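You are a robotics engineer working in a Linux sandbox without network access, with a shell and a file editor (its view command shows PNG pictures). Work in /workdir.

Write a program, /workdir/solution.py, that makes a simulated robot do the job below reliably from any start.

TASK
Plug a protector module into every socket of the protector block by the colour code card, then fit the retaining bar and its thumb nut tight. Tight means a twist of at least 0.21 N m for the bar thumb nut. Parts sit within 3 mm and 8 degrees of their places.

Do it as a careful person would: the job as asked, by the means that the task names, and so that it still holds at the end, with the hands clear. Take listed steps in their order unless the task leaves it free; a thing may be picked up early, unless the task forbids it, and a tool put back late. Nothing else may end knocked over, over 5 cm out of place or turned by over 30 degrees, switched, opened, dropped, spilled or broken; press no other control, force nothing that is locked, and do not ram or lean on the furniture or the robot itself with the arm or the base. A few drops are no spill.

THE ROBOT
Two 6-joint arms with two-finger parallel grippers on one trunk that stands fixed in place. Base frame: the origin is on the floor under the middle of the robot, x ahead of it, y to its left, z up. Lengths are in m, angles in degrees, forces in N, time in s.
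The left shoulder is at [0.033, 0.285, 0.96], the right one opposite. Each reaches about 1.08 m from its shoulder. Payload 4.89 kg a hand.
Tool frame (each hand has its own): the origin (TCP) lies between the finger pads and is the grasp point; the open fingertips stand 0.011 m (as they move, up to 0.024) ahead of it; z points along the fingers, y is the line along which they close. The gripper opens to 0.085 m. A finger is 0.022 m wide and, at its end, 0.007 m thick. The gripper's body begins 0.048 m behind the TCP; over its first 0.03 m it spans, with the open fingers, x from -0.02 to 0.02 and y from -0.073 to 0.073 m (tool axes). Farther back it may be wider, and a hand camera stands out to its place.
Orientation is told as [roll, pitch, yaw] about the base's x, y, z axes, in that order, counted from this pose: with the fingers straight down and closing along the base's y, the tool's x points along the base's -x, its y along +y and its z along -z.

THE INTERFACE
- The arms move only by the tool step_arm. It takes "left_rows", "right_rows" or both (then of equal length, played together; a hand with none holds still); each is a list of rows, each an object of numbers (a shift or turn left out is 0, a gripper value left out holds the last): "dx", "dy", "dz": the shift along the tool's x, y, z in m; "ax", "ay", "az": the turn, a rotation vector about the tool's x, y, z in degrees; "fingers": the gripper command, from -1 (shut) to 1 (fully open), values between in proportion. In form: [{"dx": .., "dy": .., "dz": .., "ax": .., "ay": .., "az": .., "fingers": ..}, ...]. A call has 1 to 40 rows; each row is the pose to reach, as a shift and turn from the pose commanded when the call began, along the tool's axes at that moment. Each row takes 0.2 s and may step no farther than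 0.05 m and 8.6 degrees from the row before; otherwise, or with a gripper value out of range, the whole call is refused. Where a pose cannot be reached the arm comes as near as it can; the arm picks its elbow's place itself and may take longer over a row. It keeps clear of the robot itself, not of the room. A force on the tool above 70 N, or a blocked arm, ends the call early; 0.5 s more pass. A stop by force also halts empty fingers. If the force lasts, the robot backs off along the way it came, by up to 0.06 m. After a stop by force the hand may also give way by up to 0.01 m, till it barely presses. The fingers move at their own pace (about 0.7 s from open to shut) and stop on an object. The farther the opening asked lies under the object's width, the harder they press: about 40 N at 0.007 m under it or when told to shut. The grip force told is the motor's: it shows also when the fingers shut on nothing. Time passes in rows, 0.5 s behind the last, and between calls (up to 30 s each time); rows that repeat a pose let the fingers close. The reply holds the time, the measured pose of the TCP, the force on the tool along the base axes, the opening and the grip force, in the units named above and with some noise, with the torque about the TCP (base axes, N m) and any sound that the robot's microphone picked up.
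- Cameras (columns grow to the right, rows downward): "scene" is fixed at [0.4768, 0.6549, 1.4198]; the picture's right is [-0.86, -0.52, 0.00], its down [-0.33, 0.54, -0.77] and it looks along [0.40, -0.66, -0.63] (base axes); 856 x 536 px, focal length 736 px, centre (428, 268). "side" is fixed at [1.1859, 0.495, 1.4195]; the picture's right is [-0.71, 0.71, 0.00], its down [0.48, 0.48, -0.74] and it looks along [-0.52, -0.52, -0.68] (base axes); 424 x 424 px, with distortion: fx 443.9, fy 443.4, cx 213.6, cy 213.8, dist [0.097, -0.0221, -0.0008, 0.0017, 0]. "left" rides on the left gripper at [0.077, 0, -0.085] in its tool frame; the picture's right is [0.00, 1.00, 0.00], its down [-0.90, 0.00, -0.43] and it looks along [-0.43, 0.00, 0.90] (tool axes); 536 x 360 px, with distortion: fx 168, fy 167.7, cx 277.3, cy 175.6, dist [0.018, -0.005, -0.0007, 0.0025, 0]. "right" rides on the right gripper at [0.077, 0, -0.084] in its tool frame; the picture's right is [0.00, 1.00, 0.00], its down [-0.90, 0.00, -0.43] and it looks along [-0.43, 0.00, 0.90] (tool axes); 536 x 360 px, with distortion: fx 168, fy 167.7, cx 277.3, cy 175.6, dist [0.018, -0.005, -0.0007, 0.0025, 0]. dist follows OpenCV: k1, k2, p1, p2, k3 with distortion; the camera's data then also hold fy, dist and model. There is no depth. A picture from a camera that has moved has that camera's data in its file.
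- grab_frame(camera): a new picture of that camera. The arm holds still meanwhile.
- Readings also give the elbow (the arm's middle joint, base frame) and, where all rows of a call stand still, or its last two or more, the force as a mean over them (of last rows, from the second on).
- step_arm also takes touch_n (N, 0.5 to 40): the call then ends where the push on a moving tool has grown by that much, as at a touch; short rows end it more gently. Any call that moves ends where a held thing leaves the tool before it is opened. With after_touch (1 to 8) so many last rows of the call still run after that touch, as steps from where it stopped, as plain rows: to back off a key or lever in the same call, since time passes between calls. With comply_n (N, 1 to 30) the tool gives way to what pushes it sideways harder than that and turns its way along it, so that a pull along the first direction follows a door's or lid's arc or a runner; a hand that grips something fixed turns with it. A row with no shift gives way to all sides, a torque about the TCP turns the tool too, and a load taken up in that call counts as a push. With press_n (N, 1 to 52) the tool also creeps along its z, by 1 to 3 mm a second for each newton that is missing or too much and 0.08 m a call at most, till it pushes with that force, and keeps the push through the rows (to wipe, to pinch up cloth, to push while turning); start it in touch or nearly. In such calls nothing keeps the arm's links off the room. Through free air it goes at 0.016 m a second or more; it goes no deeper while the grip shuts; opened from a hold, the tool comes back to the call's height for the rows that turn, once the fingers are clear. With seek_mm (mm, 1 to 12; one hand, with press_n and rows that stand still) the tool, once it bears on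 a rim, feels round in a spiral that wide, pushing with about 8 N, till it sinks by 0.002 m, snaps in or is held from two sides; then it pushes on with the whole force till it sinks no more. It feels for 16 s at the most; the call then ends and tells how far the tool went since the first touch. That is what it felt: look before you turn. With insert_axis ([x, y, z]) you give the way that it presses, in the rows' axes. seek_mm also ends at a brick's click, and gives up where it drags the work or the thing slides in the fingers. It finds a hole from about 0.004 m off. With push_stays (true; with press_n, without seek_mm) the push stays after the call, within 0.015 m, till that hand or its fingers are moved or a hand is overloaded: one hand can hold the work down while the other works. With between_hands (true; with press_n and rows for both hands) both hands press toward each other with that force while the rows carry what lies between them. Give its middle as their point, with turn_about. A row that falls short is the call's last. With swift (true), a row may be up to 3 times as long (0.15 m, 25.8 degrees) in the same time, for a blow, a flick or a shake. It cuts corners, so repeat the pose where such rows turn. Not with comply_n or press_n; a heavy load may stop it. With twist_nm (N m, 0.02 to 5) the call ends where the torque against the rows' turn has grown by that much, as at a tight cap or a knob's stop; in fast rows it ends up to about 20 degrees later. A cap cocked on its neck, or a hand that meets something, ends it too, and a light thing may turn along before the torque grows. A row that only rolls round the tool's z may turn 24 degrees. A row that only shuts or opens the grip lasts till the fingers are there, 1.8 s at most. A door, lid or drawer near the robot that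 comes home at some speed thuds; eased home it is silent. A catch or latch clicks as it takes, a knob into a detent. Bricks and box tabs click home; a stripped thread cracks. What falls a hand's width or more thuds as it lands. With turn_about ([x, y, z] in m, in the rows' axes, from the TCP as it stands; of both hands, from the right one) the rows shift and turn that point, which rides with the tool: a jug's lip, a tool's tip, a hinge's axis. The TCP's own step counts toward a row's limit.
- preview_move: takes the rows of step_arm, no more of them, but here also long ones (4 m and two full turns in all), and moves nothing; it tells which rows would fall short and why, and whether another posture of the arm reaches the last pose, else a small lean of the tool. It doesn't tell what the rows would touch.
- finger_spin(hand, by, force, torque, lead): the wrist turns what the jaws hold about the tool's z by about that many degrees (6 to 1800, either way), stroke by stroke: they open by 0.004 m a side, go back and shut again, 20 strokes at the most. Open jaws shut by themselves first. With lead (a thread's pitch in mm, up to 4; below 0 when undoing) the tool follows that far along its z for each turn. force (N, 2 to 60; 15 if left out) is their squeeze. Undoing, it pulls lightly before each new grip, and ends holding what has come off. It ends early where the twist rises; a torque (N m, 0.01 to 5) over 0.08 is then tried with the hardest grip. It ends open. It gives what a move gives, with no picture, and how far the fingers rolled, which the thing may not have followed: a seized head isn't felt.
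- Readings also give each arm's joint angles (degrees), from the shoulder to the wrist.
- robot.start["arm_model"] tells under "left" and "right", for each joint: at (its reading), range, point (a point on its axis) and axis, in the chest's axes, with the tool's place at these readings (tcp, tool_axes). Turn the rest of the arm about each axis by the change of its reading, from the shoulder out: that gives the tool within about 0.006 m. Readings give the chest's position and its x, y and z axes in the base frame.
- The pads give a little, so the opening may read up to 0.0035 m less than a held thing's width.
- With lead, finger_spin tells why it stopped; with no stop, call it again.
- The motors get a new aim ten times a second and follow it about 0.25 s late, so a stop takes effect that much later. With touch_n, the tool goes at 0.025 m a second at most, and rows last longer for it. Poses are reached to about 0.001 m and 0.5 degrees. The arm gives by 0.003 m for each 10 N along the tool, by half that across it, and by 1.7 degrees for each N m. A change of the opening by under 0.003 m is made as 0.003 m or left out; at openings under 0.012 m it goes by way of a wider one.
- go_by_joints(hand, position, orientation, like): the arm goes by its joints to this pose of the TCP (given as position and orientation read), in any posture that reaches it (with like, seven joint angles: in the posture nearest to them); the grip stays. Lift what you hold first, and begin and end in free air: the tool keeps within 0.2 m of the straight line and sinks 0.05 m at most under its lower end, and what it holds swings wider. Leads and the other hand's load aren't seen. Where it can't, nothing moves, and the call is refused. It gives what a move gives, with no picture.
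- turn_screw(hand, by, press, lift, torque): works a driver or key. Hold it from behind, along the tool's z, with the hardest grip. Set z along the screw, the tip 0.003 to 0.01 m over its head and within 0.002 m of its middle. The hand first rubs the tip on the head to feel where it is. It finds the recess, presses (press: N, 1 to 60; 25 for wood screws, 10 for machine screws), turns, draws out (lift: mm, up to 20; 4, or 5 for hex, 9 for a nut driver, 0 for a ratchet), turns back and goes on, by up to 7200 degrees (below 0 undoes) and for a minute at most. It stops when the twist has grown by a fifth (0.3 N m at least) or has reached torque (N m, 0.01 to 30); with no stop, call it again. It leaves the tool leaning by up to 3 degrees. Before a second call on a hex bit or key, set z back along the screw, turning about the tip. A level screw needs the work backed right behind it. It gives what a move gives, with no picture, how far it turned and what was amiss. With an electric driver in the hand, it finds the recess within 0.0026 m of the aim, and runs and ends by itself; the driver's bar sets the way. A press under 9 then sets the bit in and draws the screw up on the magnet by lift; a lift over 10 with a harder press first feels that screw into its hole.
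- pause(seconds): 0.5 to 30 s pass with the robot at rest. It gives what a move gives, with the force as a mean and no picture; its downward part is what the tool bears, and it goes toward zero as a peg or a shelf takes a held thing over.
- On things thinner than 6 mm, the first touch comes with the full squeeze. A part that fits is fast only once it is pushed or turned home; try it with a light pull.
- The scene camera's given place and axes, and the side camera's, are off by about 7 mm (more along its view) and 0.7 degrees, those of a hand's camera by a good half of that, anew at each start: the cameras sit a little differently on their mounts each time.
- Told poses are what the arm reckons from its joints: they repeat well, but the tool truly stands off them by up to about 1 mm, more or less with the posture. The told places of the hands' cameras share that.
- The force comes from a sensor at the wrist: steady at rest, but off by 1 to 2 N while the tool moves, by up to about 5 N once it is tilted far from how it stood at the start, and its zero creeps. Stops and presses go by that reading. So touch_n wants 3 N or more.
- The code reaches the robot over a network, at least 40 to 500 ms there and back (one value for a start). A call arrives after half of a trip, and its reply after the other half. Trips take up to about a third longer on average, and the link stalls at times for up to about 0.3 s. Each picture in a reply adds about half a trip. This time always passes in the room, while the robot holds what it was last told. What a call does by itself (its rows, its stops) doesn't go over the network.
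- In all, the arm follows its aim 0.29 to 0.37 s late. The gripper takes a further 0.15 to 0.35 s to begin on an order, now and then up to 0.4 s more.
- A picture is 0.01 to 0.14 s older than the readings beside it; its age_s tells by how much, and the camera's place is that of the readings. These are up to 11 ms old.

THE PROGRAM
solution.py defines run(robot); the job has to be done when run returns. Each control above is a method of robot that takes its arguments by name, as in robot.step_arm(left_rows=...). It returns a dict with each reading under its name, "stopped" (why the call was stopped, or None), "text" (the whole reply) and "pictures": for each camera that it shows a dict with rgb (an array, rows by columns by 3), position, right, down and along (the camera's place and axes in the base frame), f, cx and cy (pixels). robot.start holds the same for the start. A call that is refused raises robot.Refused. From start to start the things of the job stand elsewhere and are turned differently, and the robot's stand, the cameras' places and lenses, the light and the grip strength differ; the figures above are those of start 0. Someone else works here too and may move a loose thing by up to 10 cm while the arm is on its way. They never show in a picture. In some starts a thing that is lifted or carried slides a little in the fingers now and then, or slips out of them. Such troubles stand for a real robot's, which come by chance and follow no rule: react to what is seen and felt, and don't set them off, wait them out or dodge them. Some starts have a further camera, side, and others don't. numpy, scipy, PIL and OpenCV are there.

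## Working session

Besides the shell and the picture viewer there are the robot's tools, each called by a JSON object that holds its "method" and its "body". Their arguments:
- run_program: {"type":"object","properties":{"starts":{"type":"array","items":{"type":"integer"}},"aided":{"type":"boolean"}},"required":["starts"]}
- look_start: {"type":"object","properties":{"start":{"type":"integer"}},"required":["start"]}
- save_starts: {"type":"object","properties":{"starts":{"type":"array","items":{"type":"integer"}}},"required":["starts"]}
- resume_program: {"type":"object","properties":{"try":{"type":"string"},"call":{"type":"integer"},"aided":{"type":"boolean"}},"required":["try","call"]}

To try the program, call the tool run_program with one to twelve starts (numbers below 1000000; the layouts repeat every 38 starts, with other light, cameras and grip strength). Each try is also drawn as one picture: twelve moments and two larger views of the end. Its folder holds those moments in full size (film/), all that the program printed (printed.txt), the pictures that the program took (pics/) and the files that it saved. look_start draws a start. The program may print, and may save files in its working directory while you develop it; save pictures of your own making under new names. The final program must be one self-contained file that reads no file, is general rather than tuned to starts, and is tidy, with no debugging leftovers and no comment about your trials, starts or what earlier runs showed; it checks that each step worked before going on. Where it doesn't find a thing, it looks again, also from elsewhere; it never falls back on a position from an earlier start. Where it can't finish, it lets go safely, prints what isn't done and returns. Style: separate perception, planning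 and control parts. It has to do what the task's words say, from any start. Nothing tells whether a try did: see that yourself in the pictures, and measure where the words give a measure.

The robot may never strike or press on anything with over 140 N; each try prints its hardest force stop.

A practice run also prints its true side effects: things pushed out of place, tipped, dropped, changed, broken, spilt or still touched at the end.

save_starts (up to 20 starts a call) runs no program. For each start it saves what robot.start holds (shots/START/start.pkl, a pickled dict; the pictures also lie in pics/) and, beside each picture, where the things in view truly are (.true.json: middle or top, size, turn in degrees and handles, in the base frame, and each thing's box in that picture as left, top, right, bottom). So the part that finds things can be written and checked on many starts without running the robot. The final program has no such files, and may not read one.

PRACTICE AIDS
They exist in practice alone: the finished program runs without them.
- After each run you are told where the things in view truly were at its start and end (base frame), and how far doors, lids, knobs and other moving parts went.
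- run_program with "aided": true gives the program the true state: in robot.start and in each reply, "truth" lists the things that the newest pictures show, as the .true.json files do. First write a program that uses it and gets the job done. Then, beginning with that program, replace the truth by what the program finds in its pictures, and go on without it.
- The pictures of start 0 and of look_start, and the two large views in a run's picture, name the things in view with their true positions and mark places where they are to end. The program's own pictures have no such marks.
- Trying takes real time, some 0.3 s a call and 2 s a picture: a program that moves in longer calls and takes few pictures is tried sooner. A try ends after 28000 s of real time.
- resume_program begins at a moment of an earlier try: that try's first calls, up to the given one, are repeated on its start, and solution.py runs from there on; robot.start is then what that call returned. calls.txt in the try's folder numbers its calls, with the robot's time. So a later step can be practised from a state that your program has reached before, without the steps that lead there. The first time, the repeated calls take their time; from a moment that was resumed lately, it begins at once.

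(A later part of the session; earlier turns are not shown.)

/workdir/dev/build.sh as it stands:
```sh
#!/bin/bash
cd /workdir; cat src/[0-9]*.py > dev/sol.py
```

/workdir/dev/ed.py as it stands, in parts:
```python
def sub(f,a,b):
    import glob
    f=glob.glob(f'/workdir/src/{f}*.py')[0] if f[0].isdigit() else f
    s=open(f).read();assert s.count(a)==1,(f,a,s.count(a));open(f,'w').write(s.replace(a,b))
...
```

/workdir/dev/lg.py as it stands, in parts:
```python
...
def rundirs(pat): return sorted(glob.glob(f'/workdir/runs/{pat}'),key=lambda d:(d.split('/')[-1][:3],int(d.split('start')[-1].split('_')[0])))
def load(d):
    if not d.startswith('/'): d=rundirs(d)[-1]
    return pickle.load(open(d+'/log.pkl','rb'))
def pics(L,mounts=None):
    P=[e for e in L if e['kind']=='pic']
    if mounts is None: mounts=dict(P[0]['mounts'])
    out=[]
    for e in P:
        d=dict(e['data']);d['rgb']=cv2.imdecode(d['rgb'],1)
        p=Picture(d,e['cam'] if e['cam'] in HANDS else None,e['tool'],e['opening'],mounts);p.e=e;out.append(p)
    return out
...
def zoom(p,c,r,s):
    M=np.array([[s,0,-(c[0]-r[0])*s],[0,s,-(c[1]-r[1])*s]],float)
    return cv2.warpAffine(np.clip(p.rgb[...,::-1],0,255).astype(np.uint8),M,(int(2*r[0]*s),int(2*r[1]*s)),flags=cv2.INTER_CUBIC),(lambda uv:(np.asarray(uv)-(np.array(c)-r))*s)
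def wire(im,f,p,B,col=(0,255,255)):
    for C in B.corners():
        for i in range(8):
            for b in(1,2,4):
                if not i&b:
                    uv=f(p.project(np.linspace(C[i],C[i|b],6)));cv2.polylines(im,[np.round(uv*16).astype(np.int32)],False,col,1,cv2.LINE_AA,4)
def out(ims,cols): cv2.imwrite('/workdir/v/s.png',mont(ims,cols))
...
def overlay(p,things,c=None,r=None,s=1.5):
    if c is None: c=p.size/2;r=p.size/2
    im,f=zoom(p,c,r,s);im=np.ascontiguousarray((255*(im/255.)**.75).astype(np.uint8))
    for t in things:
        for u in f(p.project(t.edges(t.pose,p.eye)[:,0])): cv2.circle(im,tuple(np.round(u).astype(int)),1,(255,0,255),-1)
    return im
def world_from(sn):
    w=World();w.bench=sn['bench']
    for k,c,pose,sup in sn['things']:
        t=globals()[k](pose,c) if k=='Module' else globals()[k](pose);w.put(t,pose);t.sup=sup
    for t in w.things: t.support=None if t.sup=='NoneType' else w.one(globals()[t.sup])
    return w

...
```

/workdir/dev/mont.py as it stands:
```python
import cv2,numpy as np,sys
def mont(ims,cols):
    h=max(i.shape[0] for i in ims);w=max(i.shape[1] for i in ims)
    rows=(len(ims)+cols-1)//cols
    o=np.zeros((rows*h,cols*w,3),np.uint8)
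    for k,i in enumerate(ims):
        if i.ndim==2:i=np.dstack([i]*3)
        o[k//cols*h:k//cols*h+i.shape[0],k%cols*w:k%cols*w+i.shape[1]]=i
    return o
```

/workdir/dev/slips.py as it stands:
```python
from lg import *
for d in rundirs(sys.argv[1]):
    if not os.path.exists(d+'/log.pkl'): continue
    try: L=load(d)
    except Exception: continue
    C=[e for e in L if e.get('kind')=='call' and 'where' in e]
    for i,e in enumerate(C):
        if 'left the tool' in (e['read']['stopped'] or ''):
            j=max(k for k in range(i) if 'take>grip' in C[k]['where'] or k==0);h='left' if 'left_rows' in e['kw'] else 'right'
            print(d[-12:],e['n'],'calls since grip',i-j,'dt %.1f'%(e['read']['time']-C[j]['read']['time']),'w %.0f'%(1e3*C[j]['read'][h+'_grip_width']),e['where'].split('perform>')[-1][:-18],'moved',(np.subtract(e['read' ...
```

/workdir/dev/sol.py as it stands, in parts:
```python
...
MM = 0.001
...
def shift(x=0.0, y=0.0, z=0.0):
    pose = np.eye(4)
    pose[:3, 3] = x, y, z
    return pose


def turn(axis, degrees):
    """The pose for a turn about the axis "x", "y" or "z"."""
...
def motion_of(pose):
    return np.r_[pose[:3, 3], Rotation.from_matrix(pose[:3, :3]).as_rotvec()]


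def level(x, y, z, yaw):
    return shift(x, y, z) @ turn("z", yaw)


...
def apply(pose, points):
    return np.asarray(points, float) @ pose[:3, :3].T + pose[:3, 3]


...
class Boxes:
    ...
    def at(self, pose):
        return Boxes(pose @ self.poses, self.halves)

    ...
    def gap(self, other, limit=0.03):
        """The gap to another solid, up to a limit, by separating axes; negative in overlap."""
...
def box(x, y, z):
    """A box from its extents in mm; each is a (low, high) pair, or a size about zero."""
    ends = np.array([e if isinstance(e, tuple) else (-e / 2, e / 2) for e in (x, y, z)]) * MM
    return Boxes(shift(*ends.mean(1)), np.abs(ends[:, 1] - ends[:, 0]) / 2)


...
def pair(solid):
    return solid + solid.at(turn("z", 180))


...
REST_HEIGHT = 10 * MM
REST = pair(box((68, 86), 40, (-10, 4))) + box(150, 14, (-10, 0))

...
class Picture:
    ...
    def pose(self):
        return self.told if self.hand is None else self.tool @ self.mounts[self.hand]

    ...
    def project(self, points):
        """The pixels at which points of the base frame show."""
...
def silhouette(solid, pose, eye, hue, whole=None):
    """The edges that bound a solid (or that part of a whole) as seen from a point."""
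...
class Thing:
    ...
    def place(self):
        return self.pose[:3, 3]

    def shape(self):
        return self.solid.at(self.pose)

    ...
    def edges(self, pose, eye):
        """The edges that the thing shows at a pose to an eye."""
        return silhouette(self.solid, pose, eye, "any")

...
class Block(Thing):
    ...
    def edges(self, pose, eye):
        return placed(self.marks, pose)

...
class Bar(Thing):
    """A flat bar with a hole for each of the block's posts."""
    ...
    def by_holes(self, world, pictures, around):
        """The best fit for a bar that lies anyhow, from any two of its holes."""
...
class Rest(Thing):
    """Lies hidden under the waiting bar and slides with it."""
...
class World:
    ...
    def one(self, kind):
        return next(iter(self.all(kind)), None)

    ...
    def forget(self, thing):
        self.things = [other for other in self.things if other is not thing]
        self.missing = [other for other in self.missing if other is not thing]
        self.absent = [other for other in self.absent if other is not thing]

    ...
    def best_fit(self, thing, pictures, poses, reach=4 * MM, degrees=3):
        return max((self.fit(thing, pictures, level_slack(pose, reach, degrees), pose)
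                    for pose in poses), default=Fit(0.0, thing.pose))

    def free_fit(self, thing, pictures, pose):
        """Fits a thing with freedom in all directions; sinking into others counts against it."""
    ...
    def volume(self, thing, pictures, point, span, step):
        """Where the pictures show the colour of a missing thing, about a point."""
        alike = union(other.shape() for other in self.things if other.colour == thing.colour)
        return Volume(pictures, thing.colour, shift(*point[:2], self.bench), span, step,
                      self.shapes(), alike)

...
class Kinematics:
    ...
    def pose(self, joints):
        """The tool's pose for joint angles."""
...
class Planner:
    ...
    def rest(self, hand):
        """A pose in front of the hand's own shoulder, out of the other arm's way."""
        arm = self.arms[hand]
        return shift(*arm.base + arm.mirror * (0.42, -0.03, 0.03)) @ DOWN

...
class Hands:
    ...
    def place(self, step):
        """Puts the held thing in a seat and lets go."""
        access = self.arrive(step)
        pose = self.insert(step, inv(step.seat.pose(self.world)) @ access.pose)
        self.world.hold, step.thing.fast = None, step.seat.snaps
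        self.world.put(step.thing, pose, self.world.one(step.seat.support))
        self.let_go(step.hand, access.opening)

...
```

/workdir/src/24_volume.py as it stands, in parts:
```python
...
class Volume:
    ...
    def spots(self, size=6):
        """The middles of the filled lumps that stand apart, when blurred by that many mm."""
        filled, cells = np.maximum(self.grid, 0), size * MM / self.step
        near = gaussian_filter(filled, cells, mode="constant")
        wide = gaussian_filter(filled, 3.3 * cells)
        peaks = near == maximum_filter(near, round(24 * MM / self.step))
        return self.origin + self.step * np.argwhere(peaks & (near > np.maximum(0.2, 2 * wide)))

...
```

View /workdir/v/s.png

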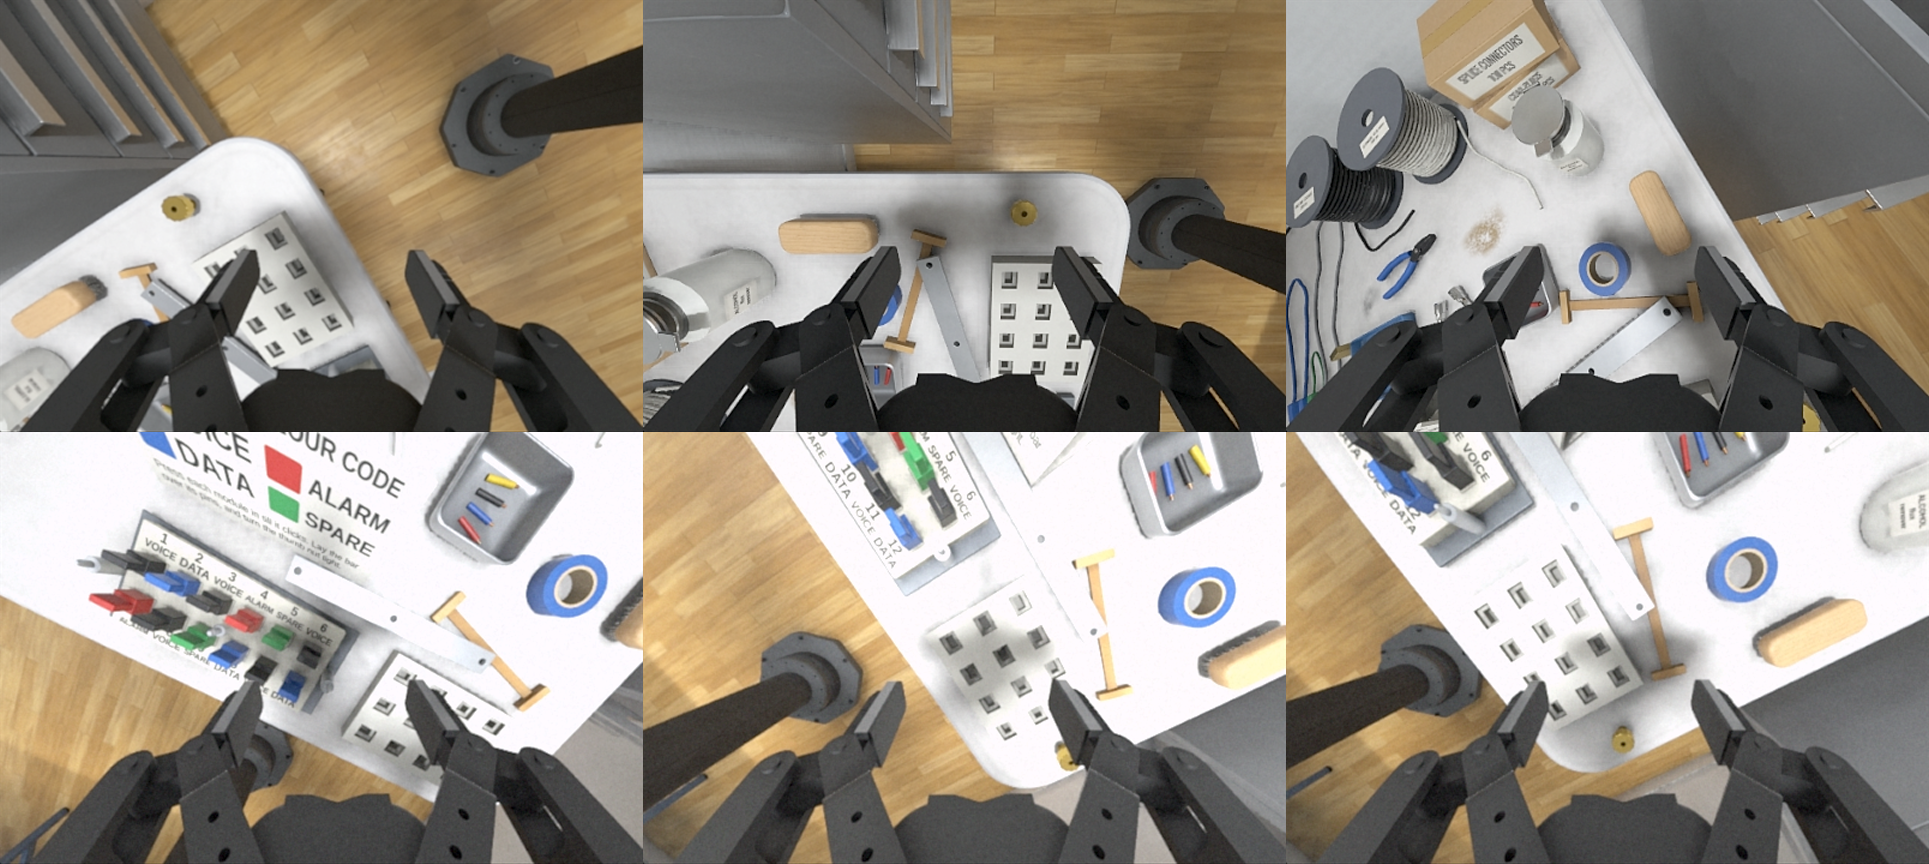

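```bash
cd /workdir/dev && cat ../src/24_volume.py && cat > b2.py <<'EOF'
from lg import *
L=load('020_start13');P=[p for p in pics(L) if p.e['n']>371][:4];w=world_from(P[0].e['world'])
bar=Bar(P[0].e['world']['missing'][0][2]);w.missing=[bar]
T=level(.939,-.066,.746,-75);print([apply(T,(k*.116,0,.006)) for k in(-1,0,1)])
around=shift(*bar.place[:2],w.bench)
print(w.volume(bar,P,around[:3,3],.44,2.5*MM).spots(1.5))
f=bar.by_holes(w,P,around);print(f.score,f.count,f.pose)
f=w.free_fit(bar,P,T);print(f.score,f.count,f.pose)
bar.pose=f.pose
out([overlay(p,[bar],s=1.6) for p in P],2)
EOF
python b2.py
```

```text
# ---- Finding a small thing in any attitude, from the space that its colour fills ----

SECTORS = {"red": (0, 22), "brass": (44, 16), "green": (125, 40), "blue": (220, 30)}  # of hue


def tint(picture, colour):
    """How much each pixel looks like that colour, or like a small dark hole, from 0 to 1."""
    if colour == "hole":
        tone, ring = blur(picture.tone, 1), cv2.circle(np.zeros((15, 15), np.uint8), (7, 7), 7, 1)
        return np.clip((cv2.erode(tone, ring) - tone - 0.05) / 0.15, 0, 1)
    hue, saturation, value = cv2.split(cv2.cvtColor(blur(picture.rgb, 0.6), cv2.COLOR_RGB2HSV))
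    vivid = np.clip((saturation * value / (value + 12) - 0.22) / 0.15, 0, 1)
    if colour == "black":
        return (1 - vivid) * np.clip((0.65 - value / np.quantile(value, 0.8)) / 0.15, 0, 1)
    middle, half = SECTORS[colour]
    return vivid * (np.abs((hue - middle + 180) % 360 - 180) < half)


@functools.cache
def attitudes():
    """Turns that are spread evenly over all ways for a thing with two like sides to lie."""
    tips = np.degrees(np.arccos(np.linspace(1, -1, 160)))
    return np.array([turn("z", 137.5 * k) @ turn("y", tip) @ turn("z", spin)
                     for k, tip in enumerate(tips) for spin in range(0, 180, 20)])


class Volume:
    """A grid over a square of the bench; high where an unknown thing of some colour may be."""

    HEIGHT = 0.09

    def __init__(self, pictures, colour, around, span, step, known, alike):
        counts = np.ceil(np.array([span, span, self.HEIGHT]) / step).astype(int)
        self.origin, self.step = apply(around, (-span / 2, -span / 2, 0)), step
        points = self.origin + step * np.moveaxis(np.indices(counts), 0, -1).reshape(-1, 3)
        votes = [self.votes(picture, colour, points, known, alike) for picture in pictures]
        taken = known.grown(-MM).contains(points)
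        self.grid = np.where(taken, -1.5, np.mean(votes, 0)).reshape(counts)

    @staticmethod
    def votes(picture, colour, points, known, alike):
        """Speaks for points that show the colour, less so in front of known things alike."""
        rays = picture.rays(np.moveaxis(np.indices(picture.size)[:, ::2, ::2], 0, -1))
        hidden = (known + picture.own()).hit(picture.eye, rays)
        worth = np.where(np.isinf(alike.grown(MM).hit(picture.eye, rays)), 1.0, 0.4)
        pixels = np.rint(picture.project(points)).astype(int)
        inside = ((pixels >= 0) & (pixels < picture.size)).all(1)
        column, row = (pixels * inside[:, None]).T
        seen = inside & (apply(inv(picture.pose), points)[:, 2] < hidden[column // 2, row // 2])
        shown = tint(picture, colour)[row, column]
        return np.where(seen, shown * worth[column // 2, row // 2] - 1.5 * (1 - shown), 0.0)

    def spots(self, size=6):
        """The middles of the filled lumps that stand apart, when blurred by that many mm."""
        filled, cells = np.maximum(self.grid, 0), size * MM / self.step
        near = gaussian_filter(filled, cells, mode="constant")
        wide = gaussian_filter(filled, 3.3 * cells)
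        peaks = near == maximum_filter(near, round(24 * MM / self.step))
        return self.origin + self.step * np.argwhere(peaks & (near > np.maximum(0.2, 2 * wide)))

    def poses(self, solid, spot, count):
        """The distinct poses in which a solid best fills the lump about a spot, and no more."""
        inner, outer = (creases(solid.grown(margin * MM))[:, 0] for margin in (-1.5, 2))
        inner, outer, middle = inner[::len(inner) // 50], outer[::len(outer) // 50], inner.mean(0)
        rim = round(0.04 / self.step)
        grid = np.pad(self.grid, rim, constant_values=-1.5)
        spill = np.maximum(grid, -0.5)

        def index(vectors):
            return np.rint(vectors / self.step).astype(int) @ grid.strides // grid.itemsize

        places = spot + np.array(list(itertools.product(range(-4, 5), repeat=3))) * self.step
        starts, found = index(places - self.origin + rim * self.step)[:, None], []
        for attitude in attitudes() @ shift(*-middle):
            scores = (grid.flat[starts + index(apply(attitude, inner))].mean(1)
                      - spill.flat[starts + index(apply(attitude, outer))].mean(1))
            found.append(Fit(scores.max(), shift(*places[scores.argmax()]) @ attitude))
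        distinct = []
        for pose in (candidate.pose for candidate in sorted(found, reverse=True)[:300]):
            if len(distinct) < count and all(
                    cdist(apply(pose, inner), apply(other, inner)).min(1).max() > 7 * MM
                    for other in distinct):
                distinct.append(pose)
        return distinct


[array([0.909, 0.046, 0.752]), array([ 0.939, -0.066,  0.752]), array([ 0.969, -0.178,  0.752])]
[[ 0.79  -0.159  0.763]
 [ 0.79  -0.116  0.763]
 [ 0.875 -0.156  0.768]
 [ 0.91   0.049  0.76 ]
 [ 0.94  -0.064  0.755]
 [ 0.965 -0.169  0.768]]
0.7316055477653447 373 [[-0.259 -0.966 -0.027  0.939]
 [ 0.966 -0.259 -0.016 -0.062]
 [ 0.008 -0.03   1.     0.752]
 [ 0.     0.     0.     1.   ]]
0.7307845941433 373 [[ 0.259  0.966 -0.026  0.939]
 [-0.966  0.259 -0.016 -0.062]
 [-0.008  0.029  1.     0.752]
 [ 0.     0.     0.     1.   ]]
```

```bash
cd /workdir/dev && cat > b2.py <<'EOF'
from lg import *
L=load('020_start13');M=[e for e in L if e['kind']=='pic'][-1]['mounts'];P=[p for p in pics(L,M) if p.e['n']>371][:4];w=world_from(P[0].e['world'])
bar=Bar(P[0].e['world']['missing'][0][2]);w.missing=[bar]
T=level(.939,-.066,.746,-75);print([apply(T,(k*.116,0,.006)) for k in(-1,0,1)])
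around=shift(*bar.place[:2],w.bench)
print(w.volume(bar,P,around[:3,3],.44,2.5*MM).spots(1.5))
f=bar.by_holes(w,P,around);print(f.score,f.count,f.pose)
f=w.free_fit(bar,P,T);print(f.score,f.count,f.pose)
bar.pose=f.pose
print([(t.name,round(t.shape().gap(bar.shape())*1000,1)) for t in w.things if not isinstance(t,Module)])
out([overlay(p,[bar],s=1.6) for p in P],2)
EOF
python b2.py
```

```text
[array([0.909, 0.046, 0.752]), array([ 0.939, -0.066,  0.752]), array([ 0.969, -0.178,  0.752])]
[[ 0.875 -0.159  0.763]
 [ 0.908  0.046  0.753]
 [ 0.94  -0.066  0.75 ]
 [ 0.968 -0.174  0.755]]
0.6903829372805979 370 [[ 0.261  0.965 -0.023  0.939]
 [-0.965  0.261 -0.016 -0.065]
 [-0.01   0.027  1.     0.746]
 [ 0.     0.     0.     1.   ]]
0.6896075906805119 370 [[ 0.261  0.965 -0.026  0.939]
 [-0.965  0.261 -0.017 -0.065]
 [-0.01   0.029  1.     0.746]
 [ 0.     0.     0.     1.   ]]
[('protector block', np.float64(2.2)), ('colour code card', np.float64(-1.3)), ('module holder', np.float64(14.9)), ('thumb nut', 30.0), ("bar's rest", np.float64(-7.6))]
```

```bash
cd /workdir && grep -h "Trying again" runs/01[3-9]_*/out.txt runs/018_*/printed.txt | sed 's/\(red\|green\|blue\|black\) //; s/\(left\|right\) //' | sort | uniq -c | sort -rn; grep -l "not where" runs/01[3-9]_*/out.txt runs/018_*/printed.txt; ls -d runs/01[3-9]_* | wc -l; cd dev; python slips.py '01[3-9]*'
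```

```text
     35 Trying again: the module slipped out of the hand.
     20 Trying again: the hand missed the module.
      7 Trying again: the retaining bar slipped out of the hand.
      7 Trying again: the hand missed the thumb nut.
      5 Trying again: the module did not go into its place.
      4 Trying again: the thumb nut slipped out of the hand.
      3 Trying again: the retaining bar hung askew in the fingers.
      2 Trying again: the thumb nut is not where it was.
      2 Trying again: the module holder is not where it was.
      2 Trying again: the hand has no room for the module.
      2 Trying again: the hand did not get through (it fell short).
      2 Trying again: the fingers met something on their way to the module.
      1 Trying again: the module is not where it was.
      1 Trying again: the module does not look seated.
      1 Trying again: the hand has no room for the retaining bar.
runs/013_start49/out.txt
runs/016_start35/out.txt
runs/017_start74/out.txt
runs/017_start97/out.txt
59
/013_start49 287 calls since grip 1 dt 1.8 w 7 pick>withdraw moved [ 0.  0. 44.]
/013_start60 113 calls since grip 13 dt 35.2 w 7 p moved [ 42. -46.  -1.]
/013_start65 217 calls since grip 1 dt 2.1 w 20 pick>withdraw moved [-1.  0. 44.]
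/015_start10 193 calls since grip 2 dt 3.6 w 7 place>arrive>travel moved [-0.  2. 48.]
/015_start13 445 calls since grip 18 dt 64.1 w 85 p moved [ 330.  235. -215.]
/015_start18 161 calls since grip 2 dt 4.6 w 7 place>arrive>travel moved [ 35. 225.  68.]
/015_start18 357 calls since grip 1 dt 1.6 w 27 pick>withdraw moved [-1. -0. 45.]
/015_start32 516 calls since grip 1 dt 2.3 w 28 pick>withdraw moved [-0. -0. 46.]
/016_start11 336 calls since grip 1 dt 1.8 w 28 pick>withdraw moved [ 0.  0. 44.]
/016_start22 86 calls since grip 2 dt 5.3 w 7 place>arrive>travel moved [-23. 285.  67.]
/016_start35 380 calls since grip 15 dt 48.5 w 29 do>persist>deliver>search>seek>view>travel moved [-267.  184.  107.]
/016_start82 257 calls since grip 2 dt 5.4 w 20 hand_over>travel moved [ 8. 48. 71.]
/017_start81 64 calls since grip 4 dt 7.2 w 7 place>insert>lo moved [ 62. 149.  51.]
/017_start97 134 calls since grip 2 dt 4.6 w 7 place>arrive>travel moved [ 40. 348.  66.]
017_start102 365 calls since grip 1 dt 2.0 w 28 pick>withdraw moved [-0. -0. 45.]
017_start111 36 calls since grip 2 dt 4.4 w 7 place>arrive>travel moved [-19. 265.  67.]
```

```bash
cd /workdir && cat src/21_outline.py && cat dev/tj.py
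```

```text
# ---- Fitting the outline of a model to the edges in pictures ----

# Weights of red, green and blue under which a surface stands out from its surroundings.
HUES = {"black": (-0.33, -0.33, -0.33), "blue": (-1.0, 0.0, 0.8), "red": (0.8, -1.2, 0.2),
        "green": (-0.9, 1.2, -0.5), "brass": (0.5, 0.35, -1.0), "any": (0.0, 0.0, 0.0)}


def edge(start, end, outward, hue, spacing=2.5):
    """Rows of (point, direction, outward side, hue) along a straight edge, given in mm."""
    start, end = np.array(start, float), np.array(end, float)
    count = max(1, round(norm(end - start) / spacing))
    points = start + (end - start) * (np.arange(count)[:, None] + 0.7) / (count + 0.4)
    rest = [(end - start) / norm(end - start), outward, HUES[hue]]
    return np.concatenate([points[:, None] * MM, np.tile(rest, (count, 1, 1))], 1)


def polygon(corners, hue, spacing=2.5):
    """The edges of a level polygon, whose corners run anticlockwise."""
    corners = np.c_[corners, np.zeros(len(corners))]
    return np.concatenate([edge(a, b, np.cross(b - a, (0, 0, 1)) / norm(b - a), hue, spacing)
                           for a, b in zip(corners, np.roll(corners, -1, 0))])


def rectangle(width, height, hue, spacing=2.5):
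    return polygon(np.array([(-1, -1), (1, -1), (1, 1), (-1, 1)]) * (width, height) / 2,
                   hue, spacing)


def circle(diameter, hue, count=12):
    around = np.linspace(0, 2 * np.pi, count, endpoint=False)
    radius = diameter / 2 / np.cos(np.pi / count)
    return polygon(radius * np.c_[np.cos(around), np.sin(around)], hue, diameter)


def placed(edges, *poses):
    """The edges once at each of the poses."""
    return np.concatenate([np.concatenate([apply(pose, edges[:, :1]),
                                           edges[:, 1:3] @ pose[:3, :3].T, edges[:, 3:]], 1)
                           for pose in poses])


@functools.cache
def creases(solid):
    """Points along the edges of a solid's boxes, with the normals of both adjoining faces."""
    rows = []
    for pose, half in zip(solid.poses, solid.halves):
        for along, first, second in itertools.product(range(3), (-1, 1), (-1, 1)):
            run, a, b = np.roll(np.eye(3), -along, 0) * [[1], [first], [second]]
            line = edge((a + b - run) * half / MM, (a + b + run) * half / MM, a, "any")
            rows.append(placed(line, pose))
            rows[-1][:, 3] = pose[:3, :3] @ b
    return np.concatenate(rows)


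def silhouette(solid, pose, eye, hue, whole=None):
    """The edges that bound a solid (or that part of a whole) as seen from a point."""
    eye, rows = apply(inv(pose), eye), creases(solid)
    facing = np.einsum("nk,nfk->nf", eye - rows[:, 0], rows[:, 2:])
    rows = rows[facing.prod(1) < 0]
    outward = np.cross(rows[:, 1], rows[:, 0] - eye)
    side = np.sign(np.sum(outward * rows[:, 2:].sum(1), 1))
    rows[:, 2], rows[:, 3] = outward * (side / norm(outward, axis=1))[:, None], HUES[hue]
    free = np.isinf((whole or solid).hit(eye, rows[:, 0] + 0.6 * MM * rows[:, 2] - eye))
    return placed(rows[free], pose)


class Probe:
    """What a picture shows on short lines across the visible ones of some edges."""

    STEP = 0.5  # pixels between samples

    def __init__(self, picture, edges, reach, screens=Boxes(), margin=1.5 * MM):
        edges = edges[picture.shows(edges[:, 0] + 0.3 * MM * edges[:, 2], screens, margin)]
        self.picture, self.points, self.count = picture, edges[:, 0], len(edges)
        if not self.count:
            return
        self.pixels = picture.project(self.points)
        along, outward = (picture.project(self.points + 0.1 * MM * edges[:, k]) - self.pixels
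                          for k in (1, 2))
        across = along[:, ::-1] * (1, -1) / (norm(along, axis=1, keepdims=True) + 1e-12)
        self.normals = across * np.sign(np.sum(across * outward, 1, keepdims=True))
        near = norm(self.points - picture.eye, axis=1).min()
        self.middle = int((2 * reach * picture.focal[0] / near + 5) / self.STEP)
        offsets = np.arange(-self.middle, self.middle + 1)[:, None] * self.STEP
        colours = sample(picture.light, self.pixels[:, None] + offsets * self.normals[:, None])
        slopes = -np.gradient(colours, self.STEP, axis=1)
        self.slope = np.where(edges[:, 3].any(1, keepdims=True),
                              np.einsum("ntc,nc->nt", slopes, edges[:, 3]),
                              np.abs(slopes).mean(2))
        bright = np.maximum(maximum_filter1d(colours.max(2), 11), 1e-3)
        faint = 0.05 * bright + 0.008 * np.sqrt(bright)
        self.strength = self.slope / np.hypot(maximum_filter1d(np.abs(self.slope), 11), faint)
        self.strength = maximum_filter1d(np.maximum(self.strength, 0) ** 2, 3)

    def shifts(self, points):
        """How far other places of the points lie along the lines, in pixels."""
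        return np.sum((self.picture.project(points) - self.pixels) * self.normals, -1)

    def support(self, shifts):
        """How much of an edge, from 0 to 1, each line shows at a shift."""
        index = np.clip(np.rint(shifts / self.STEP).astype(int) + self.middle, 0, 2 * self.middle)
        return self.strength[np.arange(self.count), index]

    def peaks(self, shifts):
        """The shifts of the nearest edges, and the trust in them."""
        lines, index = np.arange(self.count), np.arange(1, 2 * self.middle)
        before, at, after = self.slope[:, :-2], self.slope[:, 1:-1], self.slope[:, 2:]
        away = (index - self.middle) * self.STEP - np.reshape(shifts, (-1, 1))
        trust = self.strength[:, 1:-1] * (at >= before) * (at > after) * np.exp(-away ** 2 / 5)
        best = trust.argmax(1)
        before, at, after = before[lines, best], at[lines, best], after[lines, best]
        fine = np.clip((after - before) / (2 * (2 * at - before - after) + 1e-9), -0.5, 0.5)
        return (best + 1 + fine - self.middle) * self.STEP, trust[lines, best]


@dataclass(order=True)
class Fit:
    """A fitted pose, the share of its outline that is borne out, and the count of points seen."""
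    score: float
    pose: np.ndarray = field(compare=False)
    count: int = 0


def slack(reach, degrees, plane):
    """Freedom to shift in a plane and to turn about its z axis, as small motions."""
    moves = [shift(x=reach), shift(y=reach), turn("z", degrees)][:3 if degrees else 2]
    return [(plane, motion_of(move)) for move in moves]


def level_slack(pose, reach, degrees):
    return slack(reach, degrees, shift(*pose[:3, 3]))


def fit(pictures, outline, pose, freedom, screens=Boxes(), margin=1.5 * MM):
    """Moves a pose within its freedom till outline(pose, picture) lies on the pictures' edges."""
    def moved(amounts):
        steps = [plane @ motion(amount * vector) @ inv(plane)
                 for amount, (plane, vector) in zip(amounts, freedom)]
        return functools.reduce(np.matmul, steps)

    amounts, units = np.zeros(len(freedom)), np.eye(len(freedom))
    reach = sum(norm(vector[:3]) / 2 + 0.04 * norm(vector[3:]) for _, vector in freedom)
    for coarse in (True, True, False):
        guess = moved(amounts) @ pose
        probes = [Probe(p, outline(guess, p), reach * coarse, screens, margin) for p in pictures]
        probes = [probe for probe in probes if probe.count]
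        if sum(probe.count for probe in probes) < 6:
            return Fit(0.0, pose)
        rates = [np.array([probe.shifts(apply(moved(one / 20), probe.points)) * 20
                           for one in units]) for probe in probes]
        step = np.zeros(len(freedom))
        if coarse:
            counts = np.clip(np.ceil(np.quantile(np.abs(np.hstack(rates)), 0.9, axis=1)), 1, 14)
            counts[3:] = 0
            grid = np.array(list(itertools.product(
                *(np.arange(-n, n + 1) / max(n, 1) for n in counts))))
            scores = np.hstack([probe.support((grid - amounts) @ rate)
                                for probe, rate in zip(probes, rates)])
            step = grid[np.argmax(scores.mean(1) - 0.02 * np.sum(grid ** 2, 1))] - amounts
        peaks, trust = np.hstack([probe.peaks(step @ rate) for probe, rate in zip(probes, rates)])
        rate = np.hstack(rates)
        for _ in range(4):
            weighted = rate * trust / (0.25 + (peaks - step @ rate) ** 2)
            step = np.linalg.solve(weighted @ rate.T + 4 * units, weighted @ peaks - 4 * amounts)
        amounts += step
    support = np.hstack([probe.support(step @ rate) for probe, rate in zip(probes, rates)])
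    return Fit(support.mean(), moved(amounts) @ pose, len(support))


# offline run of the job logic with perfect hands
from tq import *
import sol
sol.note=lambda *a:None
class FakeHands:
    def __init__(s,j): s.j=j;s.o=[]
    def perform(s,st):
        w=s.j.world;e=s.j.router.effort(st,w.hold)
        s.o.append((' |'+st.thing.name[:5] if not w.hold else '')+desc(st)+('[%.0f]'%e if e>30 else ''))
        if st.seat: w.hold=None;st.thing.fast=st.seat.snaps;w.put(st.thing,st.seat.pose(w),w.one(st.seat.support))
        else: w.lift(st)
    def shove(s,sh):
        s.o.append(' |SHOVE %s %s %s'%(sh.thing.name,sh.hand,((sh.end-sh.start)[:2,3]*1e3).round()));s.j.world.move(sh.thing,sh.pose)
    def search(s):pass
    def inspect(s,t):pass
def job(s,w):
    j=Job.__new__(Job);j.world=w;j.router=Router(Planner(start(s),w,{}));j.shover=Shover(j.router);j.lookout=j.hands=FakeHands(j);j.second_looks=0;return j
if __name__=='__main__':
  for s in eval(sys.argv[1]):
    w=world_of(s);j=job(s,w);t0=time.time();W=[{k:f'{c} module' for k,c in zip(SOCKET_SEATS,WANT)},{BAR_SEAT:Bar.name},{NUT_SEAT:Nut.name}]
    if len(sys.argv)>2:
        W=W[1:]
        for m,k in zip(w.all(Module),SOCKET_SEATS): w.put(m,k.pose(w),w.one(Block));m.fast=True
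    try:
        for want in W: j.deliver(want)
    except Impasse as e: j.hands.o.append(' IMPASSE %s'%e)
    print(s,'%.0fs'%(time.time()-t0),''.join(j.hands.o),flush=True)
```

```bash
cd /workdir/dev && cat > b3.py <<'EOF'
from lg import *
L=load('020_start33');M=[e for e in L if e['kind']=='pic'][-1]['mounts'];P=[p for p in pics(L,M) if p.e['n']>456][:4];w=world_from(P[0].e['world'])
t=[t for p in P for t in p.e['truth'] if t['name']=='bar rest'][0];print(t)
T=level(*t['centre'][:2],w.bench+.01,t['yaw'])
B=pair(box((70,80),40,(-10,0)))+box(140,12,(-10,-6))
ims=[]
for p in P:
    im,f=zoom(p,p.project(T[:3,3]),(75,75),4);ims.append(im.copy());wire(im,f,p,B.at(T),(255,0,0));ims.append(im)
out(ims[0::2]+ims[1::2],4)
EOF
python b3.py
```

```text
Traceback (most recent call last):
  File "/workdir/dev/b3.py", line 3, in <module>
    t=[t for p in P for t in p.e['truth'] if t['name']=='bar rest'][0];print(t)
      ~~~~~~~~~~~~~~~~~~~~~~~~~~~~~~~~~~~~~~~~~~~~~~~~~~~~~~~~~~~~~^^^
IndexError: list index out of range
```

```bash
cd /workdir/dev && sed -i "s/if p.e\['n'\]>456\]\[:4\]/if p.e['n']>456][-4:]/" b3.py && python b3.py
```

```text
{'name': 'bar rest', 'centre': [0.995, -0.166, 0.745], 'size': [0.17, 0.04, 0.01], 'yaw': -104.0, 'tilt': 0, 'foot_top_z': [0.74, 0.75]}
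```

View /workdir/v/s.png

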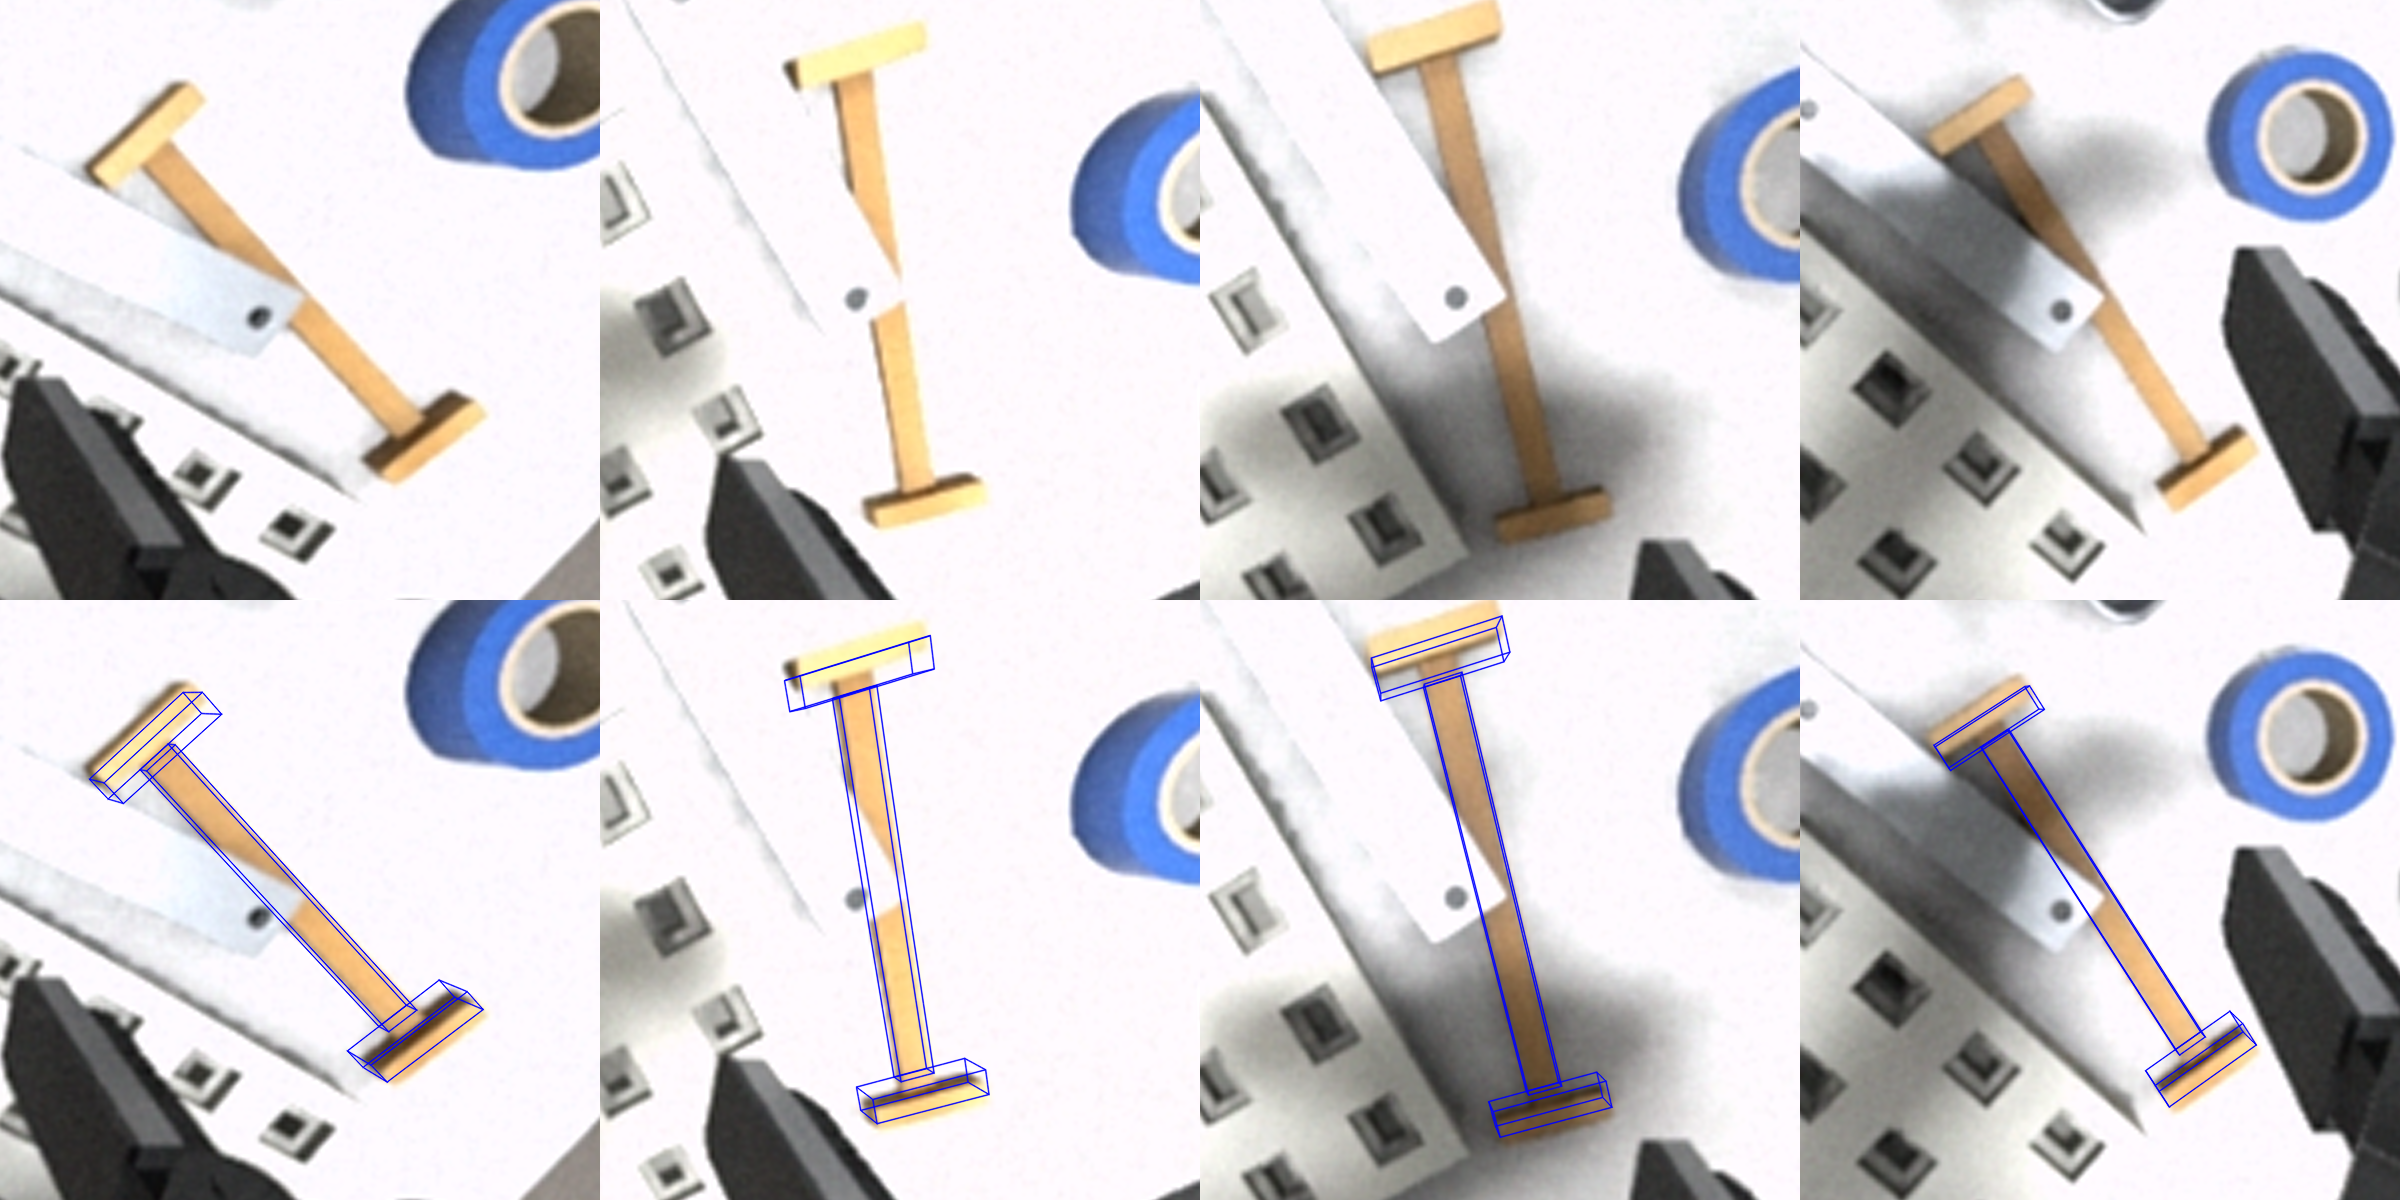

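```bash
cd /workdir/dev && cat ed.py && cat > e1.py <<'EOF'
from ed import *
sub('15','REST = pair(box((68, 86), 40, (-10, 4))) + box(150, 14, (-10, 0))','REST = pair(box((75, 85), 40, (-10, 0))) + box(150, 12, (-10, -8))')
EOF
python e1.py && ./build.sh && cat > b4.py <<'EOF'
from lg import *
Rest.edges=lambda self,pose,eye: silhouette(REST,pose,eye,'brass')
for d in rundirs('020_*')+rundirs('017_*')[:6]:
    L=load(d);M=[e for e in L if e['kind']=='pic'][-1]['mounts'];E=[e for e in L if e['kind']=='pic']
    has=lambda e,k:any(t[0]=='Bar' for t in e['world'][k])
    for i in range(4,len(E)-1):
        if has(E[i],'missing') and has(E[i+1],'things'):
            P=pics(E[i-3:i+1],M);w=world_from(E[i+1]['world']);bar=w.one(Bar);rest=w.one(Rest) or Rest(bar.pose);w.forget(rest);rest.support=None
            t=time.time();on=abs(bar.place[2]-w.bench-.01)<.003
            f=w.best_fit(rest,P,[rest.pose@turn('z',a)@shift(x,y) for a in(-12,0,12) for x in(-.012,.012) for y in(-.02,0,.02)],12*MM,7)
            print(d[-11:],E[i]['n'],'on' if on else 'off','%.2f/%d'%(f.score,f.count),len(rest.edges(f.pose,f.pose[:3,3]+(.05,.05,.2))),(motion_of(inv(rest.pose)@f.pose)*[1e3,1e3,1e3,57.3,57.3,57.3]).round(1),'%.1fs'%(time.time()-t))
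EOF
python b4.py
```

```text
def sub(f,a,b):
    import glob
    f=glob.glob(f'/workdir/src/{f}*.py')[0] if f[0].isdigit() else f
    s=open(f).read();assert s.count(a)==1,(f,a,s.count(a));open(f,'w').write(s.replace(a,b))
def cut(f,a,b,new):
    "replace from a up to (not including) b"
    import glob
    f=glob.glob(f'/workdir/src/{f}*.py')[0] if f[0].isdigit() else f
    s=open(f).read();assert s.count(a)==1,(f,a,s.count(a));i=s.index(a);j=s.index(b,i+1) if b else len(s);open(f,'w').write(s[:i]+new+s[j:])
/020_start1 26 on 0.30/316 206 [-0.1  6.   0.   0.   0.   0.2] 1.8s
/020_start1 370 off 0.72/215 206 [-0.5 -0.   0.   0.   0.  -0.3] 1.1s
/020_start6 26 on 0.29/250 206 [ 0.8 -4.8  0.   0.   0.  -3.6] 1.7s
020_start13 26 on 0.30/335 206 [ 0.1 -6.1  0.   0.   0.   0. ] 1.8s
020_start19 26 on 0.25/297 206 [-0.6 -4.5  0.   0.   0.   3.7] 1.7s
020_start19 450 on 0.55/163 206 [-0.1  0.3  0.   0.   0.   0.1] 1.7s
020_start19 469 off 0.13/227 206 [  6.  -14.8   0.    0.    0.  -15.6] 1.9s
020_start22 26 on 0.27/269 206 [ 0.1 -6.   0.   0.   0.   0.1] 1.7s
020_start22 424 off 0.64/195 206 [-0.2  1.   0.   0.   0.  -0.1] 1.1s
020_start22 453 off 0.73/575 206 [ 0.   0.4  0.   0.   0.  -0.2] 2.2s
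020_start22 472 off 0.74/692 206 [-0.5  1.3  0.   0.   0.   0.1] 2.9s
020_start26 26 on 0.23/305 206 [ 0.4 -4.3  0.   0.   0.  -3.5] 2.0s
020_start29 26 on 0.30/276 206 [0.1 6.  0.  0.  0.  0.2] 1.7s
020_start29 615 off 0.79/230 206 [-0.  -4.3  0.   0.   0.  -1.7] 1.5s
020_start33 26 on 0.26/278 206 [-0.7 -4.1  0.   0.   0.   3.1] 1.8s
020_start33 447 on 0.68/152 206 [ 0.  -0.4  0.   0.   0.  -0. ] 1.7s
017_start74 26 on 0.30/326 206 [ 0.  -5.8  0.   0.   0.   0.2] 1.6s
017_start74 336 on 0.68/147 206 [ 0.1 -0.2  0.   0.   0.   0.1] 1.6s
017_start75 26 on 0.45/118 206 [-0.1 -2.9  0.   0.   0.   1.9] 1.7s
017_start75 338 on 0.66/160 206 [-0.1 -0.2  0.   0.   0.   0. ] 2.0s
017_start77 26 on 0.35/325 206 [-0.1  5.8  0.   0.   0.  -0.1] 2.0s
017_start78 26 on 0.25/270 206 [-0.4  4.3  0.   0.   0.  -3.3] 2.0s
017_start79 28 on 0.56/164 206 [ 0.1 -0.5  0.   0.   0.   0.1] 1.8s
017_start79 309 on 0.54/158 206 [ 0.5  0.6  0.   0.   0.  -0.2] 2.0s
017_start81 26 on 0.34/284 206 [ 0.  -5.9  0.   0.   0.   0.1] 1.9s
```

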